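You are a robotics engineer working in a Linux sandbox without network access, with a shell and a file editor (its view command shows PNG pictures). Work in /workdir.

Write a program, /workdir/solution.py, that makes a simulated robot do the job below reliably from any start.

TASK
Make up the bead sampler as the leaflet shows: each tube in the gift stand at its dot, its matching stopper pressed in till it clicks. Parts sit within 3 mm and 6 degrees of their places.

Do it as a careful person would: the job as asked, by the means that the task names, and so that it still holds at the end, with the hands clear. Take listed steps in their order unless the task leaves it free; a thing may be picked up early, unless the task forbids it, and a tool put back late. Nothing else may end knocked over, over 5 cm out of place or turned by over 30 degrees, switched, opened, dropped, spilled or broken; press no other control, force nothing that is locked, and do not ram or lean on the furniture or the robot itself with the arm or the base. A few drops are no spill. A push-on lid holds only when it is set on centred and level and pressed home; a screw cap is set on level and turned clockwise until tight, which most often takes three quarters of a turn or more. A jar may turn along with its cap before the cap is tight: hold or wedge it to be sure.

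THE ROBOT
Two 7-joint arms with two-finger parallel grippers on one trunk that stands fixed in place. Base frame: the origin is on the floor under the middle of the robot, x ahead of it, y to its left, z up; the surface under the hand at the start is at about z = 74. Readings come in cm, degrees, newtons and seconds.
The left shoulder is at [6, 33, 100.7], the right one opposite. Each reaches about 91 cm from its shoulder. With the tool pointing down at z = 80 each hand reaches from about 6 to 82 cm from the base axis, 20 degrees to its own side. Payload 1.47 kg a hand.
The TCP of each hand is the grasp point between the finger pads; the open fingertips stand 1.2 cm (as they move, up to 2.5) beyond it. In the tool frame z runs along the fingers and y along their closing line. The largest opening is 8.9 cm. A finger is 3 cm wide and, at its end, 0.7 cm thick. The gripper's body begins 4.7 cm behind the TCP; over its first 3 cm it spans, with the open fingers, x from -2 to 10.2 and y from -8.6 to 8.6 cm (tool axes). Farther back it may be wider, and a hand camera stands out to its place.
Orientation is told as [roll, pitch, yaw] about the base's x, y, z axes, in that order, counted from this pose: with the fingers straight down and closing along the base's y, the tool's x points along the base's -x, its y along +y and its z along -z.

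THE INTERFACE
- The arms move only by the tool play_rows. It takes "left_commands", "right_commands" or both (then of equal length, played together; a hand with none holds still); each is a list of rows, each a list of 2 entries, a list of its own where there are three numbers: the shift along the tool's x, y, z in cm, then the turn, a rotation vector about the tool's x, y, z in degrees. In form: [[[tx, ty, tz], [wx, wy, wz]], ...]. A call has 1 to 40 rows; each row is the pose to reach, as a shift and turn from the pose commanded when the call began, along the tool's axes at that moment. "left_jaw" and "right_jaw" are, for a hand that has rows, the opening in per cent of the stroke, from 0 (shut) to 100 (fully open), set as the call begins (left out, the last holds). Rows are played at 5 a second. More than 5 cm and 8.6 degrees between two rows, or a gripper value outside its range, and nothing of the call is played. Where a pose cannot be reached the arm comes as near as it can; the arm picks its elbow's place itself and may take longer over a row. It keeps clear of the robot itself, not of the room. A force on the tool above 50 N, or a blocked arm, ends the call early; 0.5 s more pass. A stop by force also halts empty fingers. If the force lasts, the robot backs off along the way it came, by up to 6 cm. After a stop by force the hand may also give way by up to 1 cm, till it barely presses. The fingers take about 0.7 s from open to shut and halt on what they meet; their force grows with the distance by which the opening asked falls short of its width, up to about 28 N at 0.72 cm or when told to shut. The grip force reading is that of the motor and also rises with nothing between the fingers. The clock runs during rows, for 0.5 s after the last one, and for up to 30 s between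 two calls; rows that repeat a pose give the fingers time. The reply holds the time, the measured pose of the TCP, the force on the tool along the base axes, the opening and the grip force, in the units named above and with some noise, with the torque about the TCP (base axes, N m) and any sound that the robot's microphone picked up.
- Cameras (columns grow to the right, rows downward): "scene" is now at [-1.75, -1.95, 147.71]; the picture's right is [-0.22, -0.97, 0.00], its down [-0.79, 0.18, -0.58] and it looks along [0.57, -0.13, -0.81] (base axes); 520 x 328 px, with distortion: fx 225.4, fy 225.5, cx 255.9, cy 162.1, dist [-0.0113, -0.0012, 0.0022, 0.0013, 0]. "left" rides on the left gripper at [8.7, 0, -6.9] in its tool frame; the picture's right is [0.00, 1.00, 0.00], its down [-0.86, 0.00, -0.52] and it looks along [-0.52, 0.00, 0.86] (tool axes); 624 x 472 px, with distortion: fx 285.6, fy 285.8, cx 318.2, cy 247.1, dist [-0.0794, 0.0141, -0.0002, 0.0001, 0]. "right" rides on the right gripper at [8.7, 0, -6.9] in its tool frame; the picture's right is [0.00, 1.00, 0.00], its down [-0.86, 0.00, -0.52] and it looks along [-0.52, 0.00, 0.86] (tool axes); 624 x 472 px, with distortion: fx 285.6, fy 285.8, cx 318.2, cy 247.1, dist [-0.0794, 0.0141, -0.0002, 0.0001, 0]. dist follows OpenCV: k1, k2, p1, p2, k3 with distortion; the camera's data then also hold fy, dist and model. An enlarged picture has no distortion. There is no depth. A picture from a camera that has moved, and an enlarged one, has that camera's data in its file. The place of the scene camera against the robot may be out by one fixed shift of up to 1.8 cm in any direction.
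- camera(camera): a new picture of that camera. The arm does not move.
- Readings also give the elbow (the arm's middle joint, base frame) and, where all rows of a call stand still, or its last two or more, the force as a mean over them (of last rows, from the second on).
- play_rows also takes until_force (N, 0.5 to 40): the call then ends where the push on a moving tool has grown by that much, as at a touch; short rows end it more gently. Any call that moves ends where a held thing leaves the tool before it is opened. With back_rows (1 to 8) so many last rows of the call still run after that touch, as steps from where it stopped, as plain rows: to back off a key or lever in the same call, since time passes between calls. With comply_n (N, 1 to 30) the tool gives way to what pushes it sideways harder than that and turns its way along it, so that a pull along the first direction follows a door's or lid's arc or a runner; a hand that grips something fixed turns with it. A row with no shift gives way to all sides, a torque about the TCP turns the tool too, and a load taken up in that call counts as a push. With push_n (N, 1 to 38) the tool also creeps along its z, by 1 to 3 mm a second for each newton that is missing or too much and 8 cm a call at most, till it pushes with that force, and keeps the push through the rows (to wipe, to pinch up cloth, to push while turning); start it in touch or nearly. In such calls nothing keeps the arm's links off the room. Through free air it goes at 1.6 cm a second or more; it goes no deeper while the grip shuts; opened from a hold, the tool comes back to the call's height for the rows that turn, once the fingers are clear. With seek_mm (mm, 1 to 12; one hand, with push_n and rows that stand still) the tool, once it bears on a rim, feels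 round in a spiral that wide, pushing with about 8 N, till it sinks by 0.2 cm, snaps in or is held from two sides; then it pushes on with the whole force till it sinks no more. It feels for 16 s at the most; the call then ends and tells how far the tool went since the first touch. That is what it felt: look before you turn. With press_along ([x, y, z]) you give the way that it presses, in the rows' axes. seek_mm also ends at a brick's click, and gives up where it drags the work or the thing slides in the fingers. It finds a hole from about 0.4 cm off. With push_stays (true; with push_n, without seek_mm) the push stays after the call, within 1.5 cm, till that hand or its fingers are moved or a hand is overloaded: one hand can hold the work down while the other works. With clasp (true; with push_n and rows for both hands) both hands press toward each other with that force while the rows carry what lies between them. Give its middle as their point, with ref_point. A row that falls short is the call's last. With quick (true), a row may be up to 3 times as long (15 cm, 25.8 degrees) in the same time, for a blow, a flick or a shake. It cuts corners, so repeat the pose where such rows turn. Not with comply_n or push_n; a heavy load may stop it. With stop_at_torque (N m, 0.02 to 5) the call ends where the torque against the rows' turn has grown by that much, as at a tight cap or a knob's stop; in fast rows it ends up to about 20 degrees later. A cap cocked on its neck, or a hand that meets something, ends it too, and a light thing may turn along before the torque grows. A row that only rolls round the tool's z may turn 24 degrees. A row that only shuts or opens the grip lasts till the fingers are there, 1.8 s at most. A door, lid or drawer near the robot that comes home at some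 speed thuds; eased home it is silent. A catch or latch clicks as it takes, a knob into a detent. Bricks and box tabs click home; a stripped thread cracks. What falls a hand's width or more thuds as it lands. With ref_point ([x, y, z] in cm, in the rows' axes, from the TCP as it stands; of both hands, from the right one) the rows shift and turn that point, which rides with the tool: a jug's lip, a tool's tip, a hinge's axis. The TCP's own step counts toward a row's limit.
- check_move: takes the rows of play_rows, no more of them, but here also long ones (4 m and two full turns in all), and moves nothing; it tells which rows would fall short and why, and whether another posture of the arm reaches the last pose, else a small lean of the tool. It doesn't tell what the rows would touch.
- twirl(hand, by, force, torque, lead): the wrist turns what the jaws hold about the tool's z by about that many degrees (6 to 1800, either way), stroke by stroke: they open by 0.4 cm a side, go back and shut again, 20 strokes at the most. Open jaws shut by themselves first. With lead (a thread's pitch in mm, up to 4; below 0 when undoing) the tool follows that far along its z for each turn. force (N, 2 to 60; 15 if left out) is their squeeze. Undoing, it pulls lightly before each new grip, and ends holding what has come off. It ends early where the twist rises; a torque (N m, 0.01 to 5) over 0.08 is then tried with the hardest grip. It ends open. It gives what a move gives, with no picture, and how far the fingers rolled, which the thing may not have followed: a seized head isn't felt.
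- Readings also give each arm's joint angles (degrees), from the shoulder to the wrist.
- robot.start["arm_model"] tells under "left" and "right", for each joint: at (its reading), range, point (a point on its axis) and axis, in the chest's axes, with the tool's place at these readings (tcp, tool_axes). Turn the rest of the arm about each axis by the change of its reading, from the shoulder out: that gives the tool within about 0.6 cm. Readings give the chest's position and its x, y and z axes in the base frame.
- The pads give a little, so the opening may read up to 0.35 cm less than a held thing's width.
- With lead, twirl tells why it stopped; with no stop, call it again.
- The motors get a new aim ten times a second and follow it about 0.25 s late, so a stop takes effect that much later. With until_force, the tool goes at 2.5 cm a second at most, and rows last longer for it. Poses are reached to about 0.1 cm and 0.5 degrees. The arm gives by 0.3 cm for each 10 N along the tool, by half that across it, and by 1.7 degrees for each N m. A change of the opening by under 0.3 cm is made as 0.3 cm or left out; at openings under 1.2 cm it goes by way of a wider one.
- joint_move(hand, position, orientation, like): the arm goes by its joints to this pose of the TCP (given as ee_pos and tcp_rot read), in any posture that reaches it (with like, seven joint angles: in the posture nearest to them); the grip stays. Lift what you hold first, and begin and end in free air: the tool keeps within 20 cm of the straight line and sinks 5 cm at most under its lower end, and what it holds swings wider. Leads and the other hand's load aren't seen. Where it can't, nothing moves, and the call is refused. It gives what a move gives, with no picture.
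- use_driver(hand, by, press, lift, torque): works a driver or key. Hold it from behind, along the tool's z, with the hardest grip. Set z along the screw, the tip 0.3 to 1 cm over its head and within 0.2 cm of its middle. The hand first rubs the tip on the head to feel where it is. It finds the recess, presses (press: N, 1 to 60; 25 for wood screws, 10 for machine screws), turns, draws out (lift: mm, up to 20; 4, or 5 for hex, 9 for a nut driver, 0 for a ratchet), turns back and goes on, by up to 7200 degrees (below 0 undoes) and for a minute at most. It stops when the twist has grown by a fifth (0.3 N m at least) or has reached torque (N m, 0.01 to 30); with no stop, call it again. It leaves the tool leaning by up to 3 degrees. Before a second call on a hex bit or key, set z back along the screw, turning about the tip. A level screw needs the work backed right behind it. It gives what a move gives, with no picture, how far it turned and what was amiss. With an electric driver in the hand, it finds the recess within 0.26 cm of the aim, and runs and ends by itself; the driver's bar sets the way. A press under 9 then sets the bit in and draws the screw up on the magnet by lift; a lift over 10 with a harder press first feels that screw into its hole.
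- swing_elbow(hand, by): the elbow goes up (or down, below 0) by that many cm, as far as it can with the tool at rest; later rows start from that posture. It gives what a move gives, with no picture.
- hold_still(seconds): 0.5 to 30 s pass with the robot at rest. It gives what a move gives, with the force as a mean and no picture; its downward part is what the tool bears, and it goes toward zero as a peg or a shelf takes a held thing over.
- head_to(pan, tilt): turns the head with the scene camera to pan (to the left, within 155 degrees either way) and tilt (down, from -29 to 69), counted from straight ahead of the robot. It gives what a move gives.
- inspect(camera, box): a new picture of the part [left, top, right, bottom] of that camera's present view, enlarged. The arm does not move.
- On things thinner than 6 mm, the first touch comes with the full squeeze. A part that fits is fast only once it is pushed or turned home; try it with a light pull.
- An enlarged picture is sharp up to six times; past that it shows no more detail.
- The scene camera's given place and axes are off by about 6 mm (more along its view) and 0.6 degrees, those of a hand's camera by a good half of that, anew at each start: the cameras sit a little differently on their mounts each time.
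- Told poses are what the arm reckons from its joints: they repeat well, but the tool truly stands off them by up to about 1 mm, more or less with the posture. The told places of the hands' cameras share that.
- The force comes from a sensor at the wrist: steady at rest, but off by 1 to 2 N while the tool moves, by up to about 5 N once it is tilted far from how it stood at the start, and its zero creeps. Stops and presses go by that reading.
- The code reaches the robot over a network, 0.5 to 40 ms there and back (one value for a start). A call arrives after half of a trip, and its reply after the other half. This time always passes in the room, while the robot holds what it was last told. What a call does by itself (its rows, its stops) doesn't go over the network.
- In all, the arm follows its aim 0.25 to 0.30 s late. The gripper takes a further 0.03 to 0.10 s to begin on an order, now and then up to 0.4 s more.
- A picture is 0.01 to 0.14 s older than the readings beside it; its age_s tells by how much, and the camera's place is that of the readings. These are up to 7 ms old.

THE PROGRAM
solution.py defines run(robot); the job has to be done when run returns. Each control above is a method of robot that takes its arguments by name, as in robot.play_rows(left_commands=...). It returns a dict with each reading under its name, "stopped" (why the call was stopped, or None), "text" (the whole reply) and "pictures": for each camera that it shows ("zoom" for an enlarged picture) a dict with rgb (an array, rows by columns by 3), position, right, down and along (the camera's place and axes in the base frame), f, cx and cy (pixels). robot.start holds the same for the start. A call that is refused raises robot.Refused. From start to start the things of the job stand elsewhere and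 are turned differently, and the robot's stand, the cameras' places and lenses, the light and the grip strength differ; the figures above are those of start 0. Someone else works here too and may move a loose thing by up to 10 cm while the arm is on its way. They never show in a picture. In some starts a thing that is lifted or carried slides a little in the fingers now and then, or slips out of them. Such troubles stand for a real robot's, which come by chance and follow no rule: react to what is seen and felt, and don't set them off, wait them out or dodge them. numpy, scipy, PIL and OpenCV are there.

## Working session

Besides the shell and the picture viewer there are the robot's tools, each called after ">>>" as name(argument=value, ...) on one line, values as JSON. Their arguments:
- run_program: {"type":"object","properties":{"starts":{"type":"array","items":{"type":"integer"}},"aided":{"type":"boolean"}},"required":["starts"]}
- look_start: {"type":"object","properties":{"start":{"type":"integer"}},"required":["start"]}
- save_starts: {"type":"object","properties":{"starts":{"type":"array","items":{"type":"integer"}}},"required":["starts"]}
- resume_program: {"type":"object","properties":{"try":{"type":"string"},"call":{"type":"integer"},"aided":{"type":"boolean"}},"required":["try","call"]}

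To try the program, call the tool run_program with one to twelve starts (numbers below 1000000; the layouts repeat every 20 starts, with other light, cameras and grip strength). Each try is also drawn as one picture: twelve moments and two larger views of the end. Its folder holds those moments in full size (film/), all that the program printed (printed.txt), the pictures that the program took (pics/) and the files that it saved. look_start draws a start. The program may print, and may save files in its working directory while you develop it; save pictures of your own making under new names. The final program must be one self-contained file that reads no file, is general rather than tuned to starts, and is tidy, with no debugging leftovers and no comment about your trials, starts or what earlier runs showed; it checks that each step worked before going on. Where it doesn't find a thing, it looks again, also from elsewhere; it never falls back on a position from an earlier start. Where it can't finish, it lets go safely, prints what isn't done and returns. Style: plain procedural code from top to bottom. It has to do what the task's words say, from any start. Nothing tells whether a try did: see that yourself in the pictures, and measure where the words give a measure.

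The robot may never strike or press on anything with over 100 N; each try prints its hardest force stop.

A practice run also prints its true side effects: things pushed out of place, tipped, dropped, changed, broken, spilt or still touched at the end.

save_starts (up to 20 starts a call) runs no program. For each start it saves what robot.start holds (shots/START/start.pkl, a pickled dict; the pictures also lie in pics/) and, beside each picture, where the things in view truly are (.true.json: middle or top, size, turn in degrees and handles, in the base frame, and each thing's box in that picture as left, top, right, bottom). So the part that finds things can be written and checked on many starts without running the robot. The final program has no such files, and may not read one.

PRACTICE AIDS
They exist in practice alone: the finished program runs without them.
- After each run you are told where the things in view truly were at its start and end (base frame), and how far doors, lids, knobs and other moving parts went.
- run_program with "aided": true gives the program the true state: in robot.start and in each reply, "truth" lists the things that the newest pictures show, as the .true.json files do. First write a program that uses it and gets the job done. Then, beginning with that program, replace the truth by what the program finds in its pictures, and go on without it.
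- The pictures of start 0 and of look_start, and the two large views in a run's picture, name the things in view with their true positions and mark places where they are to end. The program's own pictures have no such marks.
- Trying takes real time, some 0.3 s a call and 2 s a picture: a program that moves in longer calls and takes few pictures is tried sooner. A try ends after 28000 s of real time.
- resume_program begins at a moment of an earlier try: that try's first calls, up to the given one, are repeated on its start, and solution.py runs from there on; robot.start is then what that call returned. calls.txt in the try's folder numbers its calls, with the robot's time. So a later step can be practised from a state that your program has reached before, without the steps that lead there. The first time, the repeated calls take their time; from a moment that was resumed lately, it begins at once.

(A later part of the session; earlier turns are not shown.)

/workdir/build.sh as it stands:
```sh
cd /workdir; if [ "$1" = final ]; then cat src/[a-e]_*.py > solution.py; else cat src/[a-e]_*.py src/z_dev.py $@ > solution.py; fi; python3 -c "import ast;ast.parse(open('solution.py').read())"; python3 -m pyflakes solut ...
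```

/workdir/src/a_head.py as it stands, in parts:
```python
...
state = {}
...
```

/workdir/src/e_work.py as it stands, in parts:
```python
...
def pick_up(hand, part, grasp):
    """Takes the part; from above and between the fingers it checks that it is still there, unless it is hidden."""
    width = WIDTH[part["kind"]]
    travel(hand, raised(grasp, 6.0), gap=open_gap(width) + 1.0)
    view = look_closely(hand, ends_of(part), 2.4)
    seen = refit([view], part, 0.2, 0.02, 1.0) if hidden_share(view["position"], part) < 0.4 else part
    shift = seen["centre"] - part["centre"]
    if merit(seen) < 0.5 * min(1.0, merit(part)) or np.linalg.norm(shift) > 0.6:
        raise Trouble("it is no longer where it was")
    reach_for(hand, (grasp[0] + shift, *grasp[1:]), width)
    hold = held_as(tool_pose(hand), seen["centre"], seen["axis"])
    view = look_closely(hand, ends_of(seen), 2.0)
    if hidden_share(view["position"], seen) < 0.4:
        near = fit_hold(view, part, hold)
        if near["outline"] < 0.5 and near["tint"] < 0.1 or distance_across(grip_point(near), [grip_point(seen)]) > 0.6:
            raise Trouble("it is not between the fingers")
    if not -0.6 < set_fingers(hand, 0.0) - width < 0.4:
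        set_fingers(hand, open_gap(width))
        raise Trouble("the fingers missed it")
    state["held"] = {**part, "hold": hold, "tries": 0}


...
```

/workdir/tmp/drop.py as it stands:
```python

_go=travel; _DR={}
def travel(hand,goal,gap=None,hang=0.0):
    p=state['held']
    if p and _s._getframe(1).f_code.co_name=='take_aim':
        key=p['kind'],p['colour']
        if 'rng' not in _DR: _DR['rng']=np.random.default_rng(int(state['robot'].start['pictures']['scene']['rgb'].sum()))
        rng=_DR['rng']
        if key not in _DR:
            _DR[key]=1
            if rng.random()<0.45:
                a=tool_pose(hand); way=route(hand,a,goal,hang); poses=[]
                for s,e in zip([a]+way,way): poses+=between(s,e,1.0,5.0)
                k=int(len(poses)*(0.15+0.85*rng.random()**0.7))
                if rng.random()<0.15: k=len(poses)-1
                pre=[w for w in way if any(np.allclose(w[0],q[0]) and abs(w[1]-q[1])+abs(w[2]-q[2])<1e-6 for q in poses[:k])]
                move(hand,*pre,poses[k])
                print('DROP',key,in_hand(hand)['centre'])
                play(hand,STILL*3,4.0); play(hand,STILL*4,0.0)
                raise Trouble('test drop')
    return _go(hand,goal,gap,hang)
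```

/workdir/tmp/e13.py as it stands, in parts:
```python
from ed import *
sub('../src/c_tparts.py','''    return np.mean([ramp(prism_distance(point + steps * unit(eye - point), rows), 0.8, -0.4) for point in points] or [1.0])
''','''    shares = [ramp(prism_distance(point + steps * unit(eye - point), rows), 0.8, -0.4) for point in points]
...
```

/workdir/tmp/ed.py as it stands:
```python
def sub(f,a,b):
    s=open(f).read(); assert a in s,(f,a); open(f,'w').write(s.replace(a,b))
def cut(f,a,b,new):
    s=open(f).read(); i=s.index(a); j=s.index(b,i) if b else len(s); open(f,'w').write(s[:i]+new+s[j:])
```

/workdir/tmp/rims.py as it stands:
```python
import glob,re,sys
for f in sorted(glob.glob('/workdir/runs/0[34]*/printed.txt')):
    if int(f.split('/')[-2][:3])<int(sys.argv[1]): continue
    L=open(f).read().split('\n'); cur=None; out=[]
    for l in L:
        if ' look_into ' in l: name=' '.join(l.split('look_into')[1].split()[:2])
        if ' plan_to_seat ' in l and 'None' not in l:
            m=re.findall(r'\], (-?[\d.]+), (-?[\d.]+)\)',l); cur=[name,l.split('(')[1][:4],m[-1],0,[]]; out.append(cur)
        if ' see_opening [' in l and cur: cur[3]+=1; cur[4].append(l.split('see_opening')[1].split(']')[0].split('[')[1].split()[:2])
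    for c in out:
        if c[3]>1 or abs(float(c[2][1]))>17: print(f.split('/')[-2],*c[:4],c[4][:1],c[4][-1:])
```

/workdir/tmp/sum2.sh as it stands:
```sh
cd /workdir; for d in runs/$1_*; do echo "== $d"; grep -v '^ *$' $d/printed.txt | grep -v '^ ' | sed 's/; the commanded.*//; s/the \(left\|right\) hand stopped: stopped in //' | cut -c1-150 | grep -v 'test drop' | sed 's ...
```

```bash
cd /workdir; grep -E "calibrate|find_stand" runs/046_start309/printed.txt | cut -c1-160; awk '/look_into red stopper/{f=1} f' runs/046_start309/printed.txt | grep -E "plan_to|lower True|fit_hold|refit see_op|press|seat_part" | sed 's/ \[[0-9.]*\]$//; s/^ *#[0-9]* [0-9]*s //; s/\[[^]]*\] -> //; s/ax\[0. 0. 1.\]//; s/refit see_opening//' | cut -c1-120 | paste -sd' ' | sed 's/fit_hold/\n/g; s/  */ /g'; grep -E "^#(1[89][0-9]|2[0-2][0-9]) " runs/046_start309/joints.txt | head -0; python3 - <<'E'
import glob,re,numpy as np
n=[]
for f in sorted(glob.glob('/workdir/runs/0[34]*/printed.txt')):
    if int(f.split('/')[-2][:3])<33: continue
    cur=None
    for l in open(f):
        if ' look_into ' in l: name=l.split('look_into')[1].split()[1]
        if ' plan_to_seat ' in l and 'None' not in l:
            m=re.findall(r'\], (-?[\d.]+), (-?[\d.]+)\)',l); cur=[name,float(m[-1][1]),0]
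        if cur and ' see_opening [' in l: cur[2]+=1
        if cur and 'refit seat_part' in l:
            if name=='stopper' and abs(cur[1])<17: n.append(cur[2])
            cur=None
print(np.bincount(n))
E
```

```text
  #11 15s find_stand (array([47.99, -1.7 ,  0.91]), 'roygb') [1.1]
  #19 28s calibrate (array([-0.1 , -0.38, -0.44,  0.37, -0.1 , -0.28]), array([47.66, -1.98,  0.33])) [0.5]
  #30 45s find_stand (array([47.51, -1.84,  0.03]), 'roygb') [1.2]
  #37 56s calibrate (array([-0.18,  0.16,  0.13,  0.04, -0.2 , -0.14]), array([47.51, -2.02, -0.61])) [0.5]
  #171 271s find_stand (array([47.67, -1.95,  0.23]), 'roygb') [0.5]
  #338 498s find_stand (array([47.48, -2.06, -0.89]), 'roygb') [0.4]
plan_to_seat (right, ([ 44.94 -30.09 78.53], -90.00, 0.00), ([48.04 6.45 85.9 ], -90.00, 0.00)) 
 [ 0.04 2.11 -0.46] y0.02 o0.81 
 [-0.15 2.21 -1.73] y-0.08 o0.71 red tube [47.91 6.38 79.74] o0.88 t0.70 m1.74 lower True [0.03 0.04 1.28] F[0.4 0.3 1. ] 
 [-0.16 2.23 -1.31] y-0.11 o0.71 red tube [47.87 6.32 79.75] o0.86 t0.69 m1.66 lower True [ 0.04 -0.04 1.29] F[0.7 0.4 0.8] 
 [-0.16 2.24 -1.36] y-0.08 o0.70 red tube [47.91 6.33 79.74] o0.87 t0.70 m1.69 lower True [0.01 0. 1.29] F[0.7 0. 0.8] 
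 [-0.17 2.25 -1.51] y-0.12 o0.71 red tube [47.89 6.34 79.74] o0.86 t0.70 m1.69 lower True [ 0.02 -0.01 1.26] F[0.5 0.2 0.6] 
 [-0.16 2.23 -1.5 ] y-0.11 o0.71 red tube [47.89 6.33 79.75] o0.86 t0.70 m1.66 lower True [-0.01 0.03 0.54] F[ 0.7 -0.2 0.6] press True [48.02 6.54 85.74] F[1.1 0.6 0.3] refit seat_part red stopper [47.83 6.29 83.7 ] o0.81 t0.95 m1.02 plan_to_seat (right, ([ 48.76 -19.63 78.55], -90.00, 0.00), ([48.03 2.12 85.9 ], -90.00, 0.00)) 
 [0.01 2.19 0.32] y-0.09 o0.82 
 [-0.05 2.21 0.11] y-0.13 o0.77 orange tube [47.84 2.09 79.75] o0.88 t0.61 m1.61 lower True [0.01 0.06 0.65] F[0.9 0.2 0.3] press True [47.89 2.16 85.92] F[3.2 0.3 2.3] refit seat_part orange stopper [47.85 2.05 83.68] o0.81 t0.90 m1.01 plan_to_seat (right, ([ 46.94 -25. 78.56], -45.00, 0.00), ([47.91 -2.1 85.9 ], -90.00, 0.00)) 
 [0.04 2.25 0.32] y-0.02 o0.86 
 [-0.04 2.31 -0.13] y-0.12 o0.82 yellow tube [47.88 -2.03 79.75] o0.89 t0.67 m1.70 lower True [-0. 0.01 0.59] F[ 0.6 -0.1 0.4] press True [47.91 -2. 85.95] F[3.1 0.9 1.7] refit seat_part yellow stopper [47.81 -2.16 83.65] o0.85 t0.92 m1.07 plan_to_seat (right, ([ 50.92 -26.89 78.58], -90.00, 0.00), ([47.93 -6.27 85.9 ], -90.00, 0.00)) 
 [ 0.05 2.22 -0.09] y-0.07 o0.78 
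 [-0.02 2.26 0.66] y-0.13 o0.79 green tube [47.91 -6.24 79.75] o0.88 t0.67 m1.69 lower True [-0.05 0.01 0.62] F[1. 0. 0.7] press True [47.83 -6.29 85.93] F[3.1 0.2 2. ] refit seat_part green stopper [47.78 -6.26 83.71] o0.79 t0.97 m1.01 plan_to_seat (right, ([ 42.37 -23.32 78.54], -90.00, 0.00), ([ 47.86 -10.48 85.9 ], -90.00, 0.00)) 
 [ 0.01 2.28 -0.09] y-0.03 o0.79 
 [-0. 2.25 -0.22] y-0.15 o0.79 blue tube [ 47.87 -10.46 79.75] o0.88 t0.80 m1.84 lower True [0.11 0.01 0.6 ] F[ 0.5 -0.2 0.1] press True [ 47.98 -10.47 85.99] F[ 0.8 -0.3 -0.5] refit seat_part blue stopper [ 47.75 -10.54 83.68] o0.80 t0.96 m1.01
[  0 251   6   1   0   1]
```

```bash
cd /workdir; cp -r src tmp/src_047; sh build.sh tmp/drop.py
```

```text
(no output)
```

>>> run_program(starts=[421,424,426,433,435,437], aided=true)

```text
start 421: the program ran to its end; ended at 523 s after 353 calls; force stops 0; side effects: none; picture: runs/047_start421/film.png
truly, at the start (base frame, cm): red bead tube middle [61.5, 21.5, 79.2], turned -90.0 degrees; orange bead tube middle [47.1, 26.8, 78.9], turned 61.0 degrees; yellow bead tube middle [50.9, 13.3, 78.9], turned 42.0 degrees; green bead tube middle [61.5, 16.0, 79.2], turned -90.0 degrees; blue bead tube middle [61.5, 27.0, 79.2], turned -90.0 degrees; red stopper middle [51.0, -27.3, 76.2], turned -46.0 degrees; orange stopper middle [63.7, -20.8, 76.2], turned 59.0 degrees; yellow stopper middle [57.0, -25.0, 76.2], turned -90.0 degrees; green stopper middle [61.4, -27.3, 76.2], turned -54.0 degrees; blue stopper middle [43.1, -15.4, 76.2], turned 112.0 degrees; walnut gift stand middle [57.5, -2.0, 77.0], turned -90.0 degrees; cream project board middle [55.0, -2.0, 75.8], turned -90.0 degrees
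truly, at the end (base frame, cm): red bead tube middle [58.0, 6.4, 79.7], turned -84.0 degrees; orange bead tube middle [57.9, 2.1, 79.7], turned 60.0 degrees; yellow bead tube middle [58.0, -2.1, 79.7], turned 40.0 degrees; green bead tube middle [57.9, -6.2, 79.7], turned -90.0 degrees; blue bead tube middle [57.9, -10.5, 79.7], turned -92.0 degrees; red stopper middle [58.0, 6.4, 83.7], turned -57.0 degrees; orange stopper middle [57.9, 2.1, 83.7], turned 60.0 degrees; yellow stopper middle [58.0, -2.1, 83.7], turned -117.0 degrees; green stopper middle [57.9, -6.2, 83.7], turned -54.0 degrees; blue stopper middle [57.9, -10.5, 83.7], turned 123.0 degrees

start 424: the program ran to its end; ended at 582 s after 384 calls; force stops 0; side effects: none; picture: runs/047_start424/film.png
truly, at the start (base frame, cm): red bead tube middle [61.5, 16.5, 79.2], turned -90.0 degrees; orange bead tube middle [47.4, 17.5, 78.9], turned 162.0 degrees; yellow bead tube middle [45.0, 12.7, 78.9], turned 53.0 degrees; green bead tube middle [58.9, 8.1, 78.9], turned -17.0 degrees; blue bead tube middle [64.3, 26.5, 78.9], turned 93.0 degrees; red stopper middle [46.9, -35.2, 76.2], turned -76.0 degrees; orange stopper middle [60.7, -26.3, 76.2], turned 85.0 degrees; yellow stopper middle [57.0, -30.0, 76.2], turned -90.0 degrees; green stopper middle [59.3, -39.2, 76.2], turned -32.0 degrees; blue stopper middle [47.9, -22.9, 76.2], turned -70.0 degrees; walnut gift stand middle [57.5, -7.0, 77.0], turned -90.0 degrees; cream project board middle [55.0, -7.0, 75.8], turned -90.0 degrees
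truly, at the end (base frame, cm): red bead tube middle [57.9, 1.3, 79.7], turned -65.0 degrees; orange bead tube middle [57.9, -2.9, 79.7], turned 163.0 degrees; yellow bead tube middle [57.9, -7.1, 79.7], turned 48.0 degrees; green bead tube middle [57.9, -11.3, 79.7], turned -17.0 degrees; blue bead tube middle [57.8, -15.5, 79.7], turned -168.0 degrees; red stopper middle [57.9, 1.3, 83.7], turned -77.0 degrees; orange stopper middle [57.9, -2.9, 83.7], turned 79.0 degrees; yellow stopper middle [57.9, -7.1, 83.7], turned -119.0 degrees; green stopper middle [57.9, -11.3, 83.7], turned -32.0 degrees; blue stopper middle [57.8, -15.5, 83.7], turned -70.0 degrees

start 426: the program ran to its end; ended at 1220 s after 666 calls; force stops 0; side effects: none; picture: runs/047_start426/film.png
truly, at the start (base frame, cm): red bead tube middle [71.5, 16.5, 79.2], turned -90.0 degrees; orange bead tube middle [52.2, 15.9, 78.9], turned 124.0 degrees; yellow bead tube middle [56.4, 9.3, 78.9], turned 71.0 degrees; green bead tube middle [67.8, 9.6, 78.9], turned 28.0 degrees; blue bead tube middle [71.5, 22.0, 79.2], turned -90.0 degrees; red stopper middle [54.3, -33.9, 76.2], turned 142.0 degrees; orange stopper middle [67.8, -21.8, 76.2], turned -109.0 degrees; yellow stopper middle [67.0, -30.0, 76.2], turned -90.0 degrees; green stopper middle [69.5, -42.7, 75.0], turned -12.0 degrees; blue stopper middle [59.4, -17.8, 76.2], turned -102.0 degrees
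truly, at the end (base frame, cm): red bead tube middle [67.9, 1.5, 79.7], turned -149.0 degrees; orange bead tube middle [68.0, -2.8, 79.7], turned 146.0 degrees; yellow bead tube middle [68.0, -7.0, 79.7], turned 60.0 degrees; green bead tube middle [68.0, -11.2, 79.7], turned 73.0 degrees; blue bead tube middle [68.0, -15.4, 79.7], turned -155.0 degrees; red stopper middle [67.9, 1.5, 83.7], turned -24.0 degrees; orange stopper middle [68.0, -2.8, 83.7], turned -114.0 degrees; yellow stopper middle [68.0, -7.0, 83.7], turned 45.0 degrees; green stopper middle [68.0, -11.2, 83.7], turned -27.0 degrees; blue stopper middle [68.0, -15.4, 83.7], turned -11.0 degrees

start 433: the program ran to its end; ended at 1031 s after 574 calls; force stops 0; side effects: none; picture: runs/047_start433/film.png
truly, at the start (base frame, cm): red bead tube middle [64.6, 14.7, 78.9], turned -179.0 degrees; orange bead tube middle [53.7, 19.9, 78.9], turned 139.0 degrees; yellow bead tube middle [48.9, 10.5, 78.9], turned 115.0 degrees; green bead tube middle [57.9, 6.5, 78.9], turned 110.0 degrees; blue bead tube middle [64.2, 20.7, 78.9], turned -139.0 degrees; red stopper middle [44.4, -42.4, 76.2], turned 138.0 degrees; orange stopper middle [57.5, -26.9, 76.2], turned -176.0 degrees; yellow stopper middle [57.0, -35.0, 76.2], turned -90.0 degrees; green stopper middle [62.3, -41.5, 76.2], turned -102.0 degrees; blue stopper middle [45.6, -24.7, 76.2], turned 94.0 degrees; walnut gift stand middle [57.5, -12.0, 77.0], turned -90.0 degrees; cream project board middle [55.0, -12.0, 75.8], turned -90.0 degrees
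truly, at the end (base frame, cm): red bead tube middle [57.9, -3.7, 79.7], turned -96.0 degrees; orange bead tube middle [57.9, -7.8, 79.7], turned 137.0 degrees; yellow bead tube middle [57.9, -12.1, 79.7], turned 112.0 degrees; green bead tube middle [57.9, -16.2, 79.7], turned 109.0 degrees; blue bead tube middle [57.9, -20.4, 79.7], turned 140.0 degrees; red stopper middle [57.9, -3.7, 83.7], turned 45.0 degrees; orange stopper middle [57.9, -7.8, 83.7], turned -97.0 degrees; yellow stopper middle [57.9, -12.1, 83.7], turned -89.0 degrees; green stopper middle [57.9, -16.2, 83.7], turned -101.0 degrees; blue stopper middle [57.9, -20.4, 83.7], turned 95.0 degrees

start 435: the program ran to its end; ended at 786 s after 491 calls; force stops 0; side effects: none; picture: runs/047_start435/film.png
truly, at the start (base frame, cm): red bead tube middle [61.5, 11.5, 79.2], turned -90.0 degrees; orange bead tube middle [53.0, 14.2, 79.2], turned -90.0 degrees; yellow bead tube middle [47.5, 4.7, 78.9], turned 57.0 degrees; green bead tube middle [61.5, 6.0, 79.2], turned -90.0 degrees; blue bead tube middle [61.7, 20.7, 78.9], turned 29.0 degrees; red stopper middle [52.6, -47.4, 75.0], turned 155.0 degrees; orange stopper middle [58.5, -27.5, 76.2], turned -137.0 degrees; yellow stopper middle [58.0, -32.6, 76.2], turned 172.0 degrees; green stopper middle [61.1, -45.0, 76.2], turned 2.0 degrees; blue stopper middle [44.0, -29.3, 76.2], turned 175.0 degrees; walnut gift stand middle [57.5, -12.0, 77.0], turned -90.0 degrees; cream project board middle [55.0, -12.0, 75.8], turned -90.0 degrees
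truly, at the end (base frame, cm): red bead tube middle [57.8, -3.5, 79.7], turned -90.0 degrees; orange bead tube middle [57.8, -7.8, 79.7], turned -90.0 degrees; yellow bead tube middle [57.8, -11.9, 79.7], turned 57.0 degrees; green bead tube middle [57.9, -16.2, 79.7], turned -98.0 degrees; blue bead tube middle [57.9, -20.4, 79.7], turned -23.0 degrees; red stopper middle [57.8, -3.5, 83.7], turned -58.0 degrees; orange stopper middle [57.8, -7.8, 83.7], turned -106.0 degrees; yellow stopper middle [57.8, -11.9, 83.7], turned 168.0 degrees; green stopper middle [57.9, -16.2, 83.7], turned 2.0 degrees; blue stopper middle [57.9, -20.4, 83.7], turned 175.0 degrees

start 437: the program ran to its end; ended at 560 s after 353 calls; force stops 0; side effects: none; picture: runs/047_start437/film.png
truly, at the start (base frame, cm): red bead tube middle [71.5, 16.5, 79.2], turned -90.0 degrees; orange bead tube middle [62.4, 26.9, 78.9], turned 10.0 degrees; yellow bead tube middle [62.8, 9.8, 78.9], turned 39.0 degrees; green bead tube middle [71.5, 11.0, 79.2], turned -90.0 degrees; blue bead tube middle [71.1, 28.7, 77.7], turned 129.0 degrees; red stopper middle [57.8, -34.4, 76.2], turned 119.0 degrees; orange stopper middle [72.7, -25.3, 76.2], turned -109.0 degrees; yellow stopper middle [64.4, -30.9, 76.2], turned 64.0 degrees; green stopper middle [71.3, -37.1, 76.2], turned -5.0 degrees; blue stopper middle [57.7, -19.0, 76.2], turned -46.0 degrees
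truly, at the end (base frame, cm): red bead tube middle [67.9, 1.3, 79.7], turned -120.0 degrees; orange bead tube middle [67.9, -2.8, 79.7], turned 26.0 degrees; yellow bead tube middle [67.9, -7.0, 79.7], turned 67.0 degrees; green bead tube middle [68.0, -11.2, 79.7], turned -84.0 degrees; blue bead tube middle [68.0, -15.5, 79.7], turned 128.0 degrees; red stopper middle [67.9, 1.3, 83.7], turned -157.0 degrees; orange stopper middle [67.9, -2.8, 83.7], turned -63.0 degrees; yellow stopper middle [67.9, -7.0, 83.7], turned 64.0 degrees; green stopper middle [68.0, -11.2, 83.7], turned -6.0 degrees; blue stopper middle [68.0, -15.5, 83.7], turned -46.0 degrees
```

```bash
cd /workdir; sh build.sh final; sh tmp/sum2.sh 047 | cut -c1-900; python3 tmp/rims.py 47 | awk '$7>1'
```

```text
== runs/047_start421
 1 d:blue tube; 1 d:green tube; 1 d:red tube; 1 d:red stopper; 1 d:blue stopper; 1 solution.py:728: RuntimeWarning: invalid value encountered in arcsin; 1 bead sampler is made up.; 1 cpu 50 mem 463;
== runs/047_start424
 1 d:blue tube; 1 d:yellow tube; 1 d:red tube; 1 d:orange stopper; 1 d:yellow stopper; 1 bead sampler is made up.; 1 cpu 70 mem 463;
== runs/047_start426
 1 blue tube: row 6 (left hand): the held thing left the tool; 1 yellow tube: row 5 (right hand): the held thing left the tool; 1 solution.py:728: RuntimeWarning: invalid value encountered in arcsin; 1 d:orange tube; 1 d:red tube; 1 d:red stopper; 1 red stopper: row 4 (right hand): the held thing left the tool; 1 red stopper: the hand touched something on its way down.; 1 yellow stopper: it is no longer where it was.; 1 d:yellow stopper; 1 d:green stopper; 1 d:blue stopper; 1 bead sampler is made up.; 1 cpu 212 mem 462;
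== runs/047_start433
 1 d:blue tube; 1 d:yellow tube; 1 d:red tube; 1 d:red stopper; 1 d:orange stopper; 1 bead sampler is made up.; 1 cpu 166 mem 532;
== runs/047_start435
 1 d:blue tube; 1 d:orange tube; 1 red stopper: it is not between the fingers.; 1 d:red stopper; 1 red stopper: the hand touched something on its way down.; 1 d:yellow stopper; 1 bead sampler is made up.; 1 cpu 99 mem 466;
== runs/047_start437
 1 d:green tube; 1 d:orange tube; 1 d:red stopper; 1 bead sampler is made up.; 1 cpu 67 mem 466;
047_start421 orange tube left ('90.00', '0.00') 2 [['0.01', '-0.']] [['0.04', '-0.']]
047_start433 yellow stopper righ ('-90.00', '0.00') 2 [['0.14', '-0.13']] [['0.11', '-0.17']]
047_start433 green stopper righ ('-90.00', '0.00') 2 [['0.06', '0.02']] [['0.04', '-0.01']]
```

```bash
cd /workdir; grep -n "arcsin\|arccos\|sqrt" src/[a-e]_*.py | cut -c1-190; grep -B3 -A4 RuntimeW runs/047_start421/printed.txt | cut -c1-200; grep -l Warning runs/*/printed.txt
```

```text
src/c_tparts.py:28:    return np.stack(np.broadcast_arrays(radius * cos, side * radius * np.sqrt(1 - cos ** 2), z), -1)
src/c_tparts.py:114:    guess = np.r_[part["centre"], np.degrees([np.arctan2(axis[1], axis[0]), np.arcsin(axis[2])])]
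src/c_tparts.py:136:    return max(radius * np.sqrt(max(0.0, 1 - rise ** 2)) - height * rise for height, radius, *_ in RIMS[kind])
src/d_plan.py:76:        azimuth, dip = np.degrees([np.arctan2(wrist[1], wrist[0]), np.arcsin(wrist[2] / stretch) - np.arccos(cos)])
src/d_plan.py:79:    roll = np.arccos(np.clip(under[2] / np.hypot(*forearm[:2]), -1, 1))
src/d_plan.py:80:    return np.linalg.norm(wrist), *np.degrees([roll, np.arccos(forearm[2]), abs(np.arctan2(forearm[1], forearm[0]))])
DROP ('stopper', 'blue') [ 48.76 -13.78  88.81]
      #317 heard: thud
The blue stopper: test drop.
solution.py:728: RuntimeWarning: invalid value encountered in arcsin
  guess = np.r_[part["centre"], np.degrees([np.arctan2(axis[1], axis[0]), np.arcsin(axis[2])])]
  #324 481s look_into blue stopper [ 48.99 -13.8   76.32] ax[0. 0. 1.] o0.84 t0.98 m1.09 TRUE ([48.9, -13.7, 76.2], 0) [0.7]
  #325 481s plan_to_seat (right, ([ 48.99 -13.8   78.57], -90.00, 0.00), ([ 58.02 -10.53  85.9 ], -90.00, 0.00)) [1.7]
  #327 488s lower False [ 0.   -0.   -0.03] F[-0.2 -1.   0.7] [0.0]
runs/047_start421/printed.txt
runs/047_start426/printed.txt
```

```bash
cd /workdir/tmp; cat > e17.py <<'E'
from ed import *
sub('../src/c_tparts.py','np.arctan2(axis[1], axis[0]), np.arcsin(axis[2])])]','np.arctan2(axis[1], axis[0]), np.arcsin(axis[2].clip(-1, 1))])]')
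E
python3 e17.py; cat > pair.py <<'E'

_sp=seat_part; _ia=is_at_seat; _pu=pick_up; _PR={}
def seat_part(hand,placing):
    key=state['held']['kind'],state['held']['colour']
    _sp(hand,placing)
    if key==('stopper','orange') and not _PR:
        _PR['on']=1; state['done'].discard(key); state['clicked'].discard(key); print('PAIR test')
def is_at_seat(part):
    return _ia(part) and not (_PR.get('on') and part['kind']=='stopper' and part['colour']=='orange')
def pick_up(*a):
    _pu(*a)
    if _PR: _PR['on']=0
E
cd ..; sh build.sh tmp/pair.py
```

```text
(no output)
```

>>> run_program(starts=[442,443], aided=true)

```text
start 442: the program ran to its end; ended at 2041 s after 836 calls; force stops 0; side effects: none; picture: runs/048_start442/film.png
truly, at the start (base frame, cm): red bead tube middle [61.5, 21.5, 79.2], turned -90.0 degrees; orange bead tube middle [51.8, 31.8, 78.9], turned 110.0 degrees; yellow bead tube middle [47.4, 22.1, 78.9], turned 116.0 degrees; green bead tube middle [58.2, 16.3, 78.9], turned 28.0 degrees; blue bead tube middle [65.1, 30.4, 78.9], turned -132.0 degrees; red stopper middle [48.8, -27.0, 76.2], turned -157.0 degrees; orange stopper middle [64.7, -10.1, 76.2], turned -128.0 degrees; yellow stopper middle [56.0, -23.5, 76.2], turned 86.0 degrees; green stopper middle [65.0, -28.3, 76.2], turned -52.0 degrees; blue stopper middle [46.7, -19.9, 76.2], turned -69.0 degrees; walnut gift stand middle [57.5, -2.0, 77.0], turned -90.0 degrees; cream project board middle [55.0, -2.0, 75.8], turned -90.0 degrees
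truly, at the end (base frame, cm): red bead tube middle [57.9, 6.4, 79.7], turned -90.0 degrees; orange bead tube middle [47.0, 2.0, 78.9], turned 38.0 degrees; yellow bead tube middle [57.9, -2.0, 79.7], turned 115.0 degrees; green bead tube middle [57.9, -6.2, 79.7], turned 28.0 degrees; blue bead tube middle [57.8, -10.4, 79.7], turned -134.0 degrees; red stopper middle [57.9, 6.4, 83.7], turned -157.0 degrees; orange stopper middle [47.0, 2.0, 82.9], turned -53.0 degrees; yellow stopper middle [57.9, -2.0, 83.7], turned 84.0 degrees; green stopper middle [57.9, -6.2, 83.7], turned -52.0 degrees; blue stopper middle [57.8, -10.4, 83.7], turned -69.0 degrees

start 443: the program ran to its end; ended at 1391 s after 675 calls; force stops 0; side effects: none; picture: runs/048_start443/film.png
truly, at the start (base frame, cm): red bead tube middle [51.5, 21.5, 79.2], turned -90.0 degrees; orange bead tube middle [33.8, 26.8, 78.9], turned 175.0 degrees; yellow bead tube middle [32.5, 21.0, 78.9], turned 11.0 degrees; green bead tube middle [51.5, 16.0, 79.2], turned -90.0 degrees; blue bead tube middle [53.8, 30.2, 78.9], turned -100.0 degrees; red stopper middle [34.4, -27.7, 76.2], turned 0.0 degrees; orange stopper middle [51.0, -20.0, 76.2], turned -90.0 degrees; yellow stopper middle [47.0, -25.0, 76.2], turned -90.0 degrees; green stopper middle [49.1, -33.5, 76.2], turned -80.0 degrees; blue stopper middle [37.4, -12.5, 76.2], turned 79.0 degrees; walnut gift stand middle [47.5, -2.0, 77.0], turned -90.0 degrees; cream project board middle [45.0, -2.0, 75.8], turned -90.0 degrees; leaflet middle [71.8, -13.5, 87.3], turned -89.0 degrees
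truly, at the end (base frame, cm): red bead tube middle [48.0, 6.4, 79.7], turned -90.0 degrees; orange bead tube middle [37.1, 2.0, 78.9], turned 69.0 degrees; yellow bead tube middle [47.9, -2.0, 79.7], turned 11.0 degrees; green bead tube middle [48.0, -6.2, 79.7], turned -91.0 degrees; blue bead tube middle [48.0, -10.4, 79.7], turned -129.0 degrees; red stopper middle [48.0, 6.4, 83.7], turned 1.0 degrees; orange stopper middle [37.1, 2.0, 82.9], turned 177.0 degrees; yellow stopper middle [47.9, -2.0, 83.7], turned -90.0 degrees; green stopper middle [48.0, -6.2, 83.7], turned -80.0 degrees; blue stopper middle [48.0, -10.4, 83.7], turned 80.0 degrees
```

```bash
cd /workdir; sh build.sh final; sh tmp/sum2.sh 048 | cut -c1-1100; awk '/PAIR/{f=1} f' runs/048_start442/printed.txt | grep -v "lower False" | cut -c1-170 | head -40
```

```text
== runs/048_start442
 1 orange tube: row 13 (left hand): the held thing left the tool; 1 PAIR test; 1 orange stopper: its opening is not to be seen.; 1 Trouble: the hand touched something on its way down.; 1 orange stopper: the hand touched something on its way down.; 1 orange tube: the left hand fell short of its pose.; 1 Trouble: it is not in the fingers as it was.; 3 orange tube is not to be found.; 1 Not done: orange tube, orange stopper.; 1 cpu 902 mem 469;
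== runs/048_start443
 1 orange stopper: it is not between the fingers.; 1 PAIR test; 1 orange stopper: its opening is not to be seen.; 1 Trouble: the hand touched something on its way down.; 1 orange stopper: the hand touched something on its way down.; 1 orange tube: it is no longer where it was.; 1 orange tube: the left hand fell short of its pose.; 1 Trouble: it is not in the fingers as it was.; 3 orange tube is not to be found.; 1 Not done: orange tube, orange stopper.; 1 cpu 470 mem 466;
PAIR test
  #312 589s look_into orange stopper [57.97  2.23 83.71] ax[0. 0. 1.] o0.84 t0.88 m1.04 TRUE ([58.0, 2.2, 83.7], 0) [0.6]
  #317 594s find_stand (array([57.65, -2.  ,  0.04]), 'roygb') [0.5]
  #318 594s plan_to_seat (left, ([57.97  2.23 85.96], 90.00, 0.00), ([58.05  2.2  85.9 ], 90.00, 0.00)) [9.2]
  #320 606s refit pick_up orange stopper [57.93  2.16 83.71] ax[0. 0. 1.] o0.85 t0.96 m1.09 [0.1]
  #323 610s fit_hold [0.   2.24 0.  ] -> [-0.09  2.33  1.48] y0.03 o0.81 [0.2]
  #327 618s fit_hold [0.   2.24 0.  ] -> [-0.15  2.42  1.54] y0.06 o0.76 [0.2]
  #327 618s refit see_opening orange tube [57.94  3.03 79.74] ax[0. 0. 1.] o0.31 t0.59 m0.26 [0.1]
  #327 618s see_opening None [0.1]
  #331 624s find_stand (array([57.64, -1.99,  0.19]), 'roygb') [0.5]
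  #335 630s fit_hold [-0.15  2.42  1.54] -> [-0.14  2.44  0.78] y0.07 o0.76 [0.2]
  #335 630s refit see_opening orange tube [57.89  2.2  79.75] ax[0. 0. 1.] o0.32 t0.49 m0.25 [0.1]
  #335 630s see_opening None [0.1]
The orange stopper: its opening is not to be seen.
  #342 646s lower True [0.01 0.01 2.5 ] F[ 0.1 -0.1  1.1] [0.0]
Trouble: the hand touched something on its way down.
  #349 662s lower True [-0.03 -0.11  2.52] F[-0.1 -0.1  1. ] [0.0]
The orange stopper: the hand touched something on its way down.
  #358 680s lower True [-0.02  0.04  8.01] F[ 0.1 -0.3  0.2] [0.0]
  #365 689s find_stand (array([57.64, -2.01,  0.13]), 'roygb') [0.5]
  #365 689s refit check_work red stopper [58.08  6.42 83.59] ax[0. 0. 1.] o0.91 t0.91 m1.17 [0.1]
  #365 689s refit check_work yellow tube [58.02 -1.96 79.75] ax[0. 0. 1.] o0.89 t0.64 m1.66 [0.2]
  #365 689s refit check_work green tube [58.04 -6.14 79.77] ax[0. 0. 1.] o0.89 t0.74 m1.79 [0.2]
  #365 689s refit check_work blue tube [ 58.07 -10.34  79.77] ax[0. 0. 1.] o0.89 t0.87 m1.94 [0.1]
  #369 694s closest_fit orange tube [56.38  3.79 79.17] ax[0.99 0.03 0.12] o0.32 t0.10 m0.11 [3.9]
  #369 694s look_into orange tube [56.38  3.79 79.17] ax[0.99 0.03 0.12] o0.32 t0.10 m0.11 TRUE ([44.3, 18.6, 78.9], 0) [4.0]
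  #377 708s search_views orange tube [44.33 18.54 79.01] ax[0. 0. 1.] o0.48 t0.41 m0.54 [25.5]
  #381 741s closest_fit orange tube [44.34 18.63 80.21] ax[0. 0. 1.] o0.48 t0.37 m0.52 [2.7]
  #381 741s look_into orange tube [44.34 18.63 80.21] ax[0. 0. 1.] o0.48 t0.37 m0.52 TRUE ([44.3, 18.6, 78.9], 0) [2.8]
  #381 741s search_views None [21.7]
  #385 769s find_stand (array([57.67, -1.99,  0.05]), 'roygb') [0.5]
  #385 769s search_views orange tube [40.34 57.38 78.21] ax[-0.07  0.46  0.88] o0.79 t0.17 m0.74 [2.4]
  #390 779s closest_fit orange tube [32.69 58.14 74.97] ax[-0.99 -0.05  0.1 ] o0.44 t0.04 m0.14 [3.0]
  #390 779s look_into orange tube [32.69 58.14 74.97] ax[-0.99 -0.05  0.1 ] o0.44 t0.04 m0.14 TRUE ([44.3, 18.6, 78.9], 0) [3.0]
  #390 779s search_views orange tube [50.76 57.78 78.12] ax[0.02 0.47 0.88] o0.77 t0.13 m0.62 [3.6]
  #396 791s closest_fit orange tube [54.61 58.32 74.65] ax[-1.    0.02  0.01] o0.31 t0.06 m0.08 [2.9]
  #396 791s look_into orange tube [54.61 58.32 74.65] ax[-1.    0.02  0.01] o0.31 t0.06 m0.08 TRUE ([44.3, 18.6, 78.9], 0) [3.0]
  #396 791s search_views None [3.5]
  #404 809s search_views None [17.4]
  #414 841s search_views orange tube [56.74  5.87 82.29] ax[0. 0. 1.] o0.67 t0.04 m0.30 [9.8]
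```

```bash
cd /workdir; sh build.sh final; python3 tmp/lint.py; cp solution.py tmp/final_049.py; cp -r src tmp/src_049; grep -c DEV solution.py
```

```text
unused run
undefined set()
1845 lines
0
```

>>> run_program(starts=[2012,2013,2014,2015,2016,2017])

```text
start 2012: the program ran to its end; ended at 470 s after 321 calls; force stops 0; side effects: none; picture: runs/049_start2012/film.png
truly, at the start (base frame, cm): red bead tube middle [51.5, 16.5, 79.2], turned -90.0 degrees; orange bead tube middle [42.6, 24.9, 78.9], turned -111.0 degrees; yellow bead tube middle [33.2, 13.0, 78.9], turned -120.0 degrees; green bead tube middle [51.5, 11.0, 79.2], turned -90.0 degrees; blue bead tube middle [51.1, 26.1, 78.9], turned -87.0 degrees; red stopper middle [36.6, -35.3, 76.2], turned 123.0 degrees; orange stopper middle [51.0, -25.0, 76.2], turned -90.0 degrees; yellow stopper middle [47.0, -30.0, 76.2], turned -90.0 degrees; green stopper middle [54.1, -36.0, 76.2], turned -157.0 degrees; blue stopper middle [33.7, -27.8, 76.2], turned -54.0 degrees; walnut gift stand middle [47.5, -7.0, 77.0], turned -90.0 degrees; cream project board middle [45.0, -7.0, 75.8], turned -90.0 degrees; leaflet middle [74.6, -17.8, 87.3], turned -92.0 degrees
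truly, at the end (base frame, cm): red bead tube middle [48.0, 1.4, 79.7], turned -92.0 degrees; orange bead tube middle [47.9, -2.9, 79.7], turned -109.0 degrees; yellow bead tube middle [47.9, -7.1, 79.7], turned -120.0 degrees; green bead tube middle [47.9, -11.2, 79.7], turned -90.0 degrees; blue bead tube middle [47.9, -15.4, 79.7], turned -72.0 degrees; red stopper middle [48.0, 1.4, 83.7], turned 122.0 degrees; orange stopper middle [47.9, -2.9, 83.7], turned -90.0 degrees; yellow stopper middle [47.9, -7.1, 83.7], turned -90.0 degrees; green stopper middle [47.9, -11.2, 83.7], turned -156.0 degrees; blue stopper middle [47.9, -15.4, 83.7], turned -62.0 degrees
The blue stopper: the right hand stopped: stopped in row 10 (right hand): the held thing left the tool; the commanded pose is now the measured one.
The bead sampler is made up.

start 2013: the program ran to its end; ended at 447 s after 302 calls; force stops 0; side effects: none; picture: runs/049_start2013/film.png
truly, at the start (base frame, cm): red bead tube middle [64.6, 14.7, 78.9], turned -179.0 degrees; orange bead tube middle [53.7, 19.9, 78.9], turned 139.0 degrees; yellow bead tube middle [48.9, 10.5, 78.9], turned 115.0 degrees; green bead tube middle [57.9, 6.5, 78.9], turned 110.0 degrees; blue bead tube middle [64.2, 20.7, 78.9], turned -139.0 degrees; red stopper middle [44.4, -42.4, 76.2], turned 138.0 degrees; orange stopper middle [57.5, -26.9, 76.2], turned -176.0 degrees; yellow stopper middle [57.0, -35.0, 76.2], turned -90.0 degrees; green stopper middle [62.3, -41.5, 76.2], turned -102.0 degrees; blue stopper middle [45.6, -24.7, 76.2], turned 94.0 degrees; walnut gift stand middle [57.5, -12.0, 77.0], turned -90.0 degrees; cream project board middle [55.0, -12.0, 75.8], turned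 -90.0 degrees; leaflet middle [86.5, -7.7, 87.3], turned -84.0 degrees
truly, at the end (base frame, cm): red bead tube middle [57.8, -3.6, 79.7], turned 180.0 degrees; orange bead tube middle [57.8, -7.8, 79.7], turned 139.0 degrees; yellow bead tube middle [57.8, -12.0, 79.7], turned 115.0 degrees; green bead tube middle [57.8, -16.2, 79.7], turned 110.0 degrees; blue bead tube middle [57.9, -20.4, 79.7], turned -107.0 degrees; red stopper middle [57.8, -3.6, 83.7], turned 138.0 degrees; orange stopper middle [57.8, -7.8, 83.7], turned -25.0 degrees; yellow stopper middle [57.8, -12.0, 83.7], turned -90.0 degrees; green stopper middle [57.8, -16.2, 83.7], turned -101.0 degrees; blue stopper middle [57.9, -20.4, 83.7], turned 94.0 degrees
The bead sampler is made up.

start 2014: the program ran to its end; ended at 413 s after 291 calls; force stops 0; side effects: none; picture: runs/049_start2014/film.png
truly, at the start (base frame, cm): red bead tube middle [64.8, 23.0, 78.9], turned -89.0 degrees; orange bead tube middle [52.9, 28.4, 78.9], turned 105.0 degrees; yellow bead tube middle [44.2, 21.1, 78.9], turned -32.0 degrees; green bead tube middle [61.5, 16.0, 79.2], turned -90.0 degrees; blue bead tube middle [61.0, 31.2, 78.9], turned 89.0 degrees; red stopper middle [55.3, -31.1, 76.2], turned 8.0 degrees; orange stopper middle [64.0, -13.3, 76.2], turned -94.0 degrees; yellow stopper middle [57.6, -22.4, 76.2], turned -49.0 degrees; green stopper middle [62.2, -27.7, 76.2], turned -93.0 degrees; blue stopper middle [50.6, -11.3, 76.2], turned 107.0 degrees; walnut gift stand middle [57.5, -2.0, 77.0], turned -90.0 degrees; cream project board middle [55.0, -2.0, 75.8], turned -90.0 degrees
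truly, at the end (base frame, cm): red bead tube middle [58.0, 6.3, 79.7], turned -90.0 degrees; orange bead tube middle [58.0, 2.1, 79.7], turned 122.0 degrees; yellow bead tube middle [58.0, -2.0, 79.7], turned -33.0 degrees; green bead tube middle [58.0, -6.3, 79.7], turned -91.0 degrees; blue bead tube middle [58.0, -10.5, 79.7], turned 102.0 degrees; red stopper middle [58.0, 6.3, 83.7], turned 9.0 degrees; orange stopper middle [58.0, 2.1, 83.7], turned 10.0 degrees; yellow stopper middle [58.0, -2.0, 83.7], turned -48.0 degrees; green stopper middle [58.0, -6.3, 83.7], turned -94.0 degrees; blue stopper middle [58.0, -10.5, 83.7], turned 32.0 degrees
The bead sampler is made up.

start 2015: the program ran to its end; ended at 443 s after 300 calls; force stops 0; side effects: none; picture: runs/049_start2015/film.png
truly, at the start (base frame, cm): red bead tube middle [61.5, 11.5, 79.2], turned -90.0 degrees; orange bead tube middle [53.0, 14.2, 79.2], turned -90.0 degrees; yellow bead tube middle [47.5, 4.7, 78.9], turned 57.0 degrees; green bead tube middle [61.5, 6.0, 79.2], turned -90.0 degrees; blue bead tube middle [61.7, 20.7, 78.9], turned 29.0 degrees; red stopper middle [52.6, -47.4, 75.0], turned 155.0 degrees; orange stopper middle [58.5, -27.5, 76.2], turned -137.0 degrees; yellow stopper middle [58.0, -32.6, 76.2], turned 172.0 degrees; green stopper middle [61.1, -45.0, 76.2], turned 2.0 degrees; blue stopper middle [44.0, -29.3, 76.2], turned 175.0 degrees; walnut gift stand middle [57.5, -12.0, 77.0], turned -90.0 degrees; cream project board middle [55.0, -12.0, 75.8], turned -90.0 degrees
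truly, at the end (base frame, cm): red bead tube middle [57.9, -3.6, 79.7], turned -92.0 degrees; orange bead tube middle [57.9, -7.8, 79.7], turned -91.0 degrees; yellow bead tube middle [57.9, -12.0, 79.7], turned 57.0 degrees; green bead tube middle [57.9, -16.2, 79.7], turned -90.0 degrees; blue bead tube middle [57.9, -20.4, 79.7], turned 58.0 degrees; red stopper middle [57.9, -3.6, 83.7], turned 155.0 degrees; orange stopper middle [57.9, -7.8, 83.7], turned -107.0 degrees; yellow stopper middle [57.9, -12.0, 83.7], turned 171.0 degrees; green stopper middle [57.9, -16.2, 83.7], turned 3.0 degrees; blue stopper middle [57.9, -20.4, 83.7], turned 174.0 degrees
The bead sampler is made up.

start 2016: the program ran to its end; ended at 406 s after 290 calls; force stops 0; side effects: none; picture: runs/049_start2016/film.png
truly, at the start (base frame, cm): red bead tube middle [56.5, 11.5, 79.2], turned -90.0 degrees; orange bead tube middle [49.7, 20.3, 78.9], turned 53.0 degrees; yellow bead tube middle [39.2, 10.7, 78.9], turned -157.0 degrees; green bead tube middle [56.5, 6.0, 79.2], turned -90.0 degrees; blue bead tube middle [55.2, 23.2, 77.7], turned -76.0 degrees; red stopper middle [45.9, -37.3, 76.2], turned 127.0 degrees; orange stopper middle [56.2, -27.9, 76.2], turned -130.0 degrees; yellow stopper middle [50.9, -33.4, 76.2], turned 51.0 degrees; green stopper middle [57.0, -40.0, 76.2], turned -90.0 degrees; blue stopper middle [42.2, -19.9, 76.2], turned 12.0 degrees; walnut gift stand middle [52.5, -12.0, 77.0], turned -90.0 degrees; cream project board middle [50.0, -12.0, 75.8], turned -90.0 degrees; leaflet middle [77.4, -6.9, 87.3], turned -90.0 degrees
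truly, at the end (base frame, cm): red bead tube middle [52.9, -3.6, 79.7], turned -90.0 degrees; orange bead tube middle [52.9, -7.9, 79.7], turned 52.0 degrees; yellow bead tube middle [52.9, -12.1, 79.7], turned -159.0 degrees; green bead tube middle [52.8, -16.3, 79.7], turned -90.0 degrees; blue bead tube middle [52.8, -20.5, 79.7], turned -47.0 degrees; red stopper middle [52.9, -3.6, 83.7], turned 127.0 degrees; orange stopper middle [52.9, -7.9, 83.7], turned -115.0 degrees; yellow stopper middle [52.9, -12.1, 83.7], turned 50.0 degrees; green stopper middle [52.8, -16.3, 83.7], turned -90.0 degrees; blue stopper middle [52.8, -20.5, 83.7], turned 11.0 degrees
The bead sampler is made up.

start 2017: the program ran to its end; ended at 444 s after 298 calls; force stops 0; side effects: none; picture: runs/049_start2017/film.png
truly, at the start (base frame, cm): red bead tube middle [71.5, 16.5, 79.2], turned -90.0 degrees; orange bead tube middle [62.4, 26.9, 78.9], turned 10.0 degrees; yellow bead tube middle [62.8, 9.8, 78.9], turned 39.0 degrees; green bead tube middle [71.5, 11.0, 79.2], turned -90.0 degrees; blue bead tube middle [71.1, 28.7, 77.7], turned 129.0 degrees; red stopper middle [57.8, -34.4, 76.2], turned 119.0 degrees; orange stopper middle [72.7, -25.3, 76.2], turned -109.0 degrees; yellow stopper middle [64.4, -30.9, 76.2], turned 64.0 degrees; green stopper middle [71.3, -37.1, 76.2], turned -5.0 degrees; blue stopper middle [57.7, -19.0, 76.2], turned -46.0 degrees
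truly, at the end (base frame, cm): red bead tube middle [67.9, 1.3, 79.7], turned -122.0 degrees; orange bead tube middle [67.9, -2.9, 79.7], turned 25.0 degrees; yellow bead tube middle [67.9, -7.1, 79.7], turned 68.0 degrees; green bead tube middle [67.9, -11.3, 79.7], turned -91.0 degrees; blue bead tube middle [67.9, -15.5, 79.7], turned 128.0 degrees; red stopper middle [67.9, 1.3, 83.7], turned 104.0 degrees; orange stopper middle [67.9, -2.9, 83.7], turned -65.0 degrees; yellow stopper middle [67.9, -7.1, 83.7], turned 63.0 degrees; green stopper middle [67.9, -11.3, 83.7], turned -8.0 degrees; blue stopper middle [67.9, -15.5, 83.7], turned -46.0 degrees
The bead sampler is made up.
```

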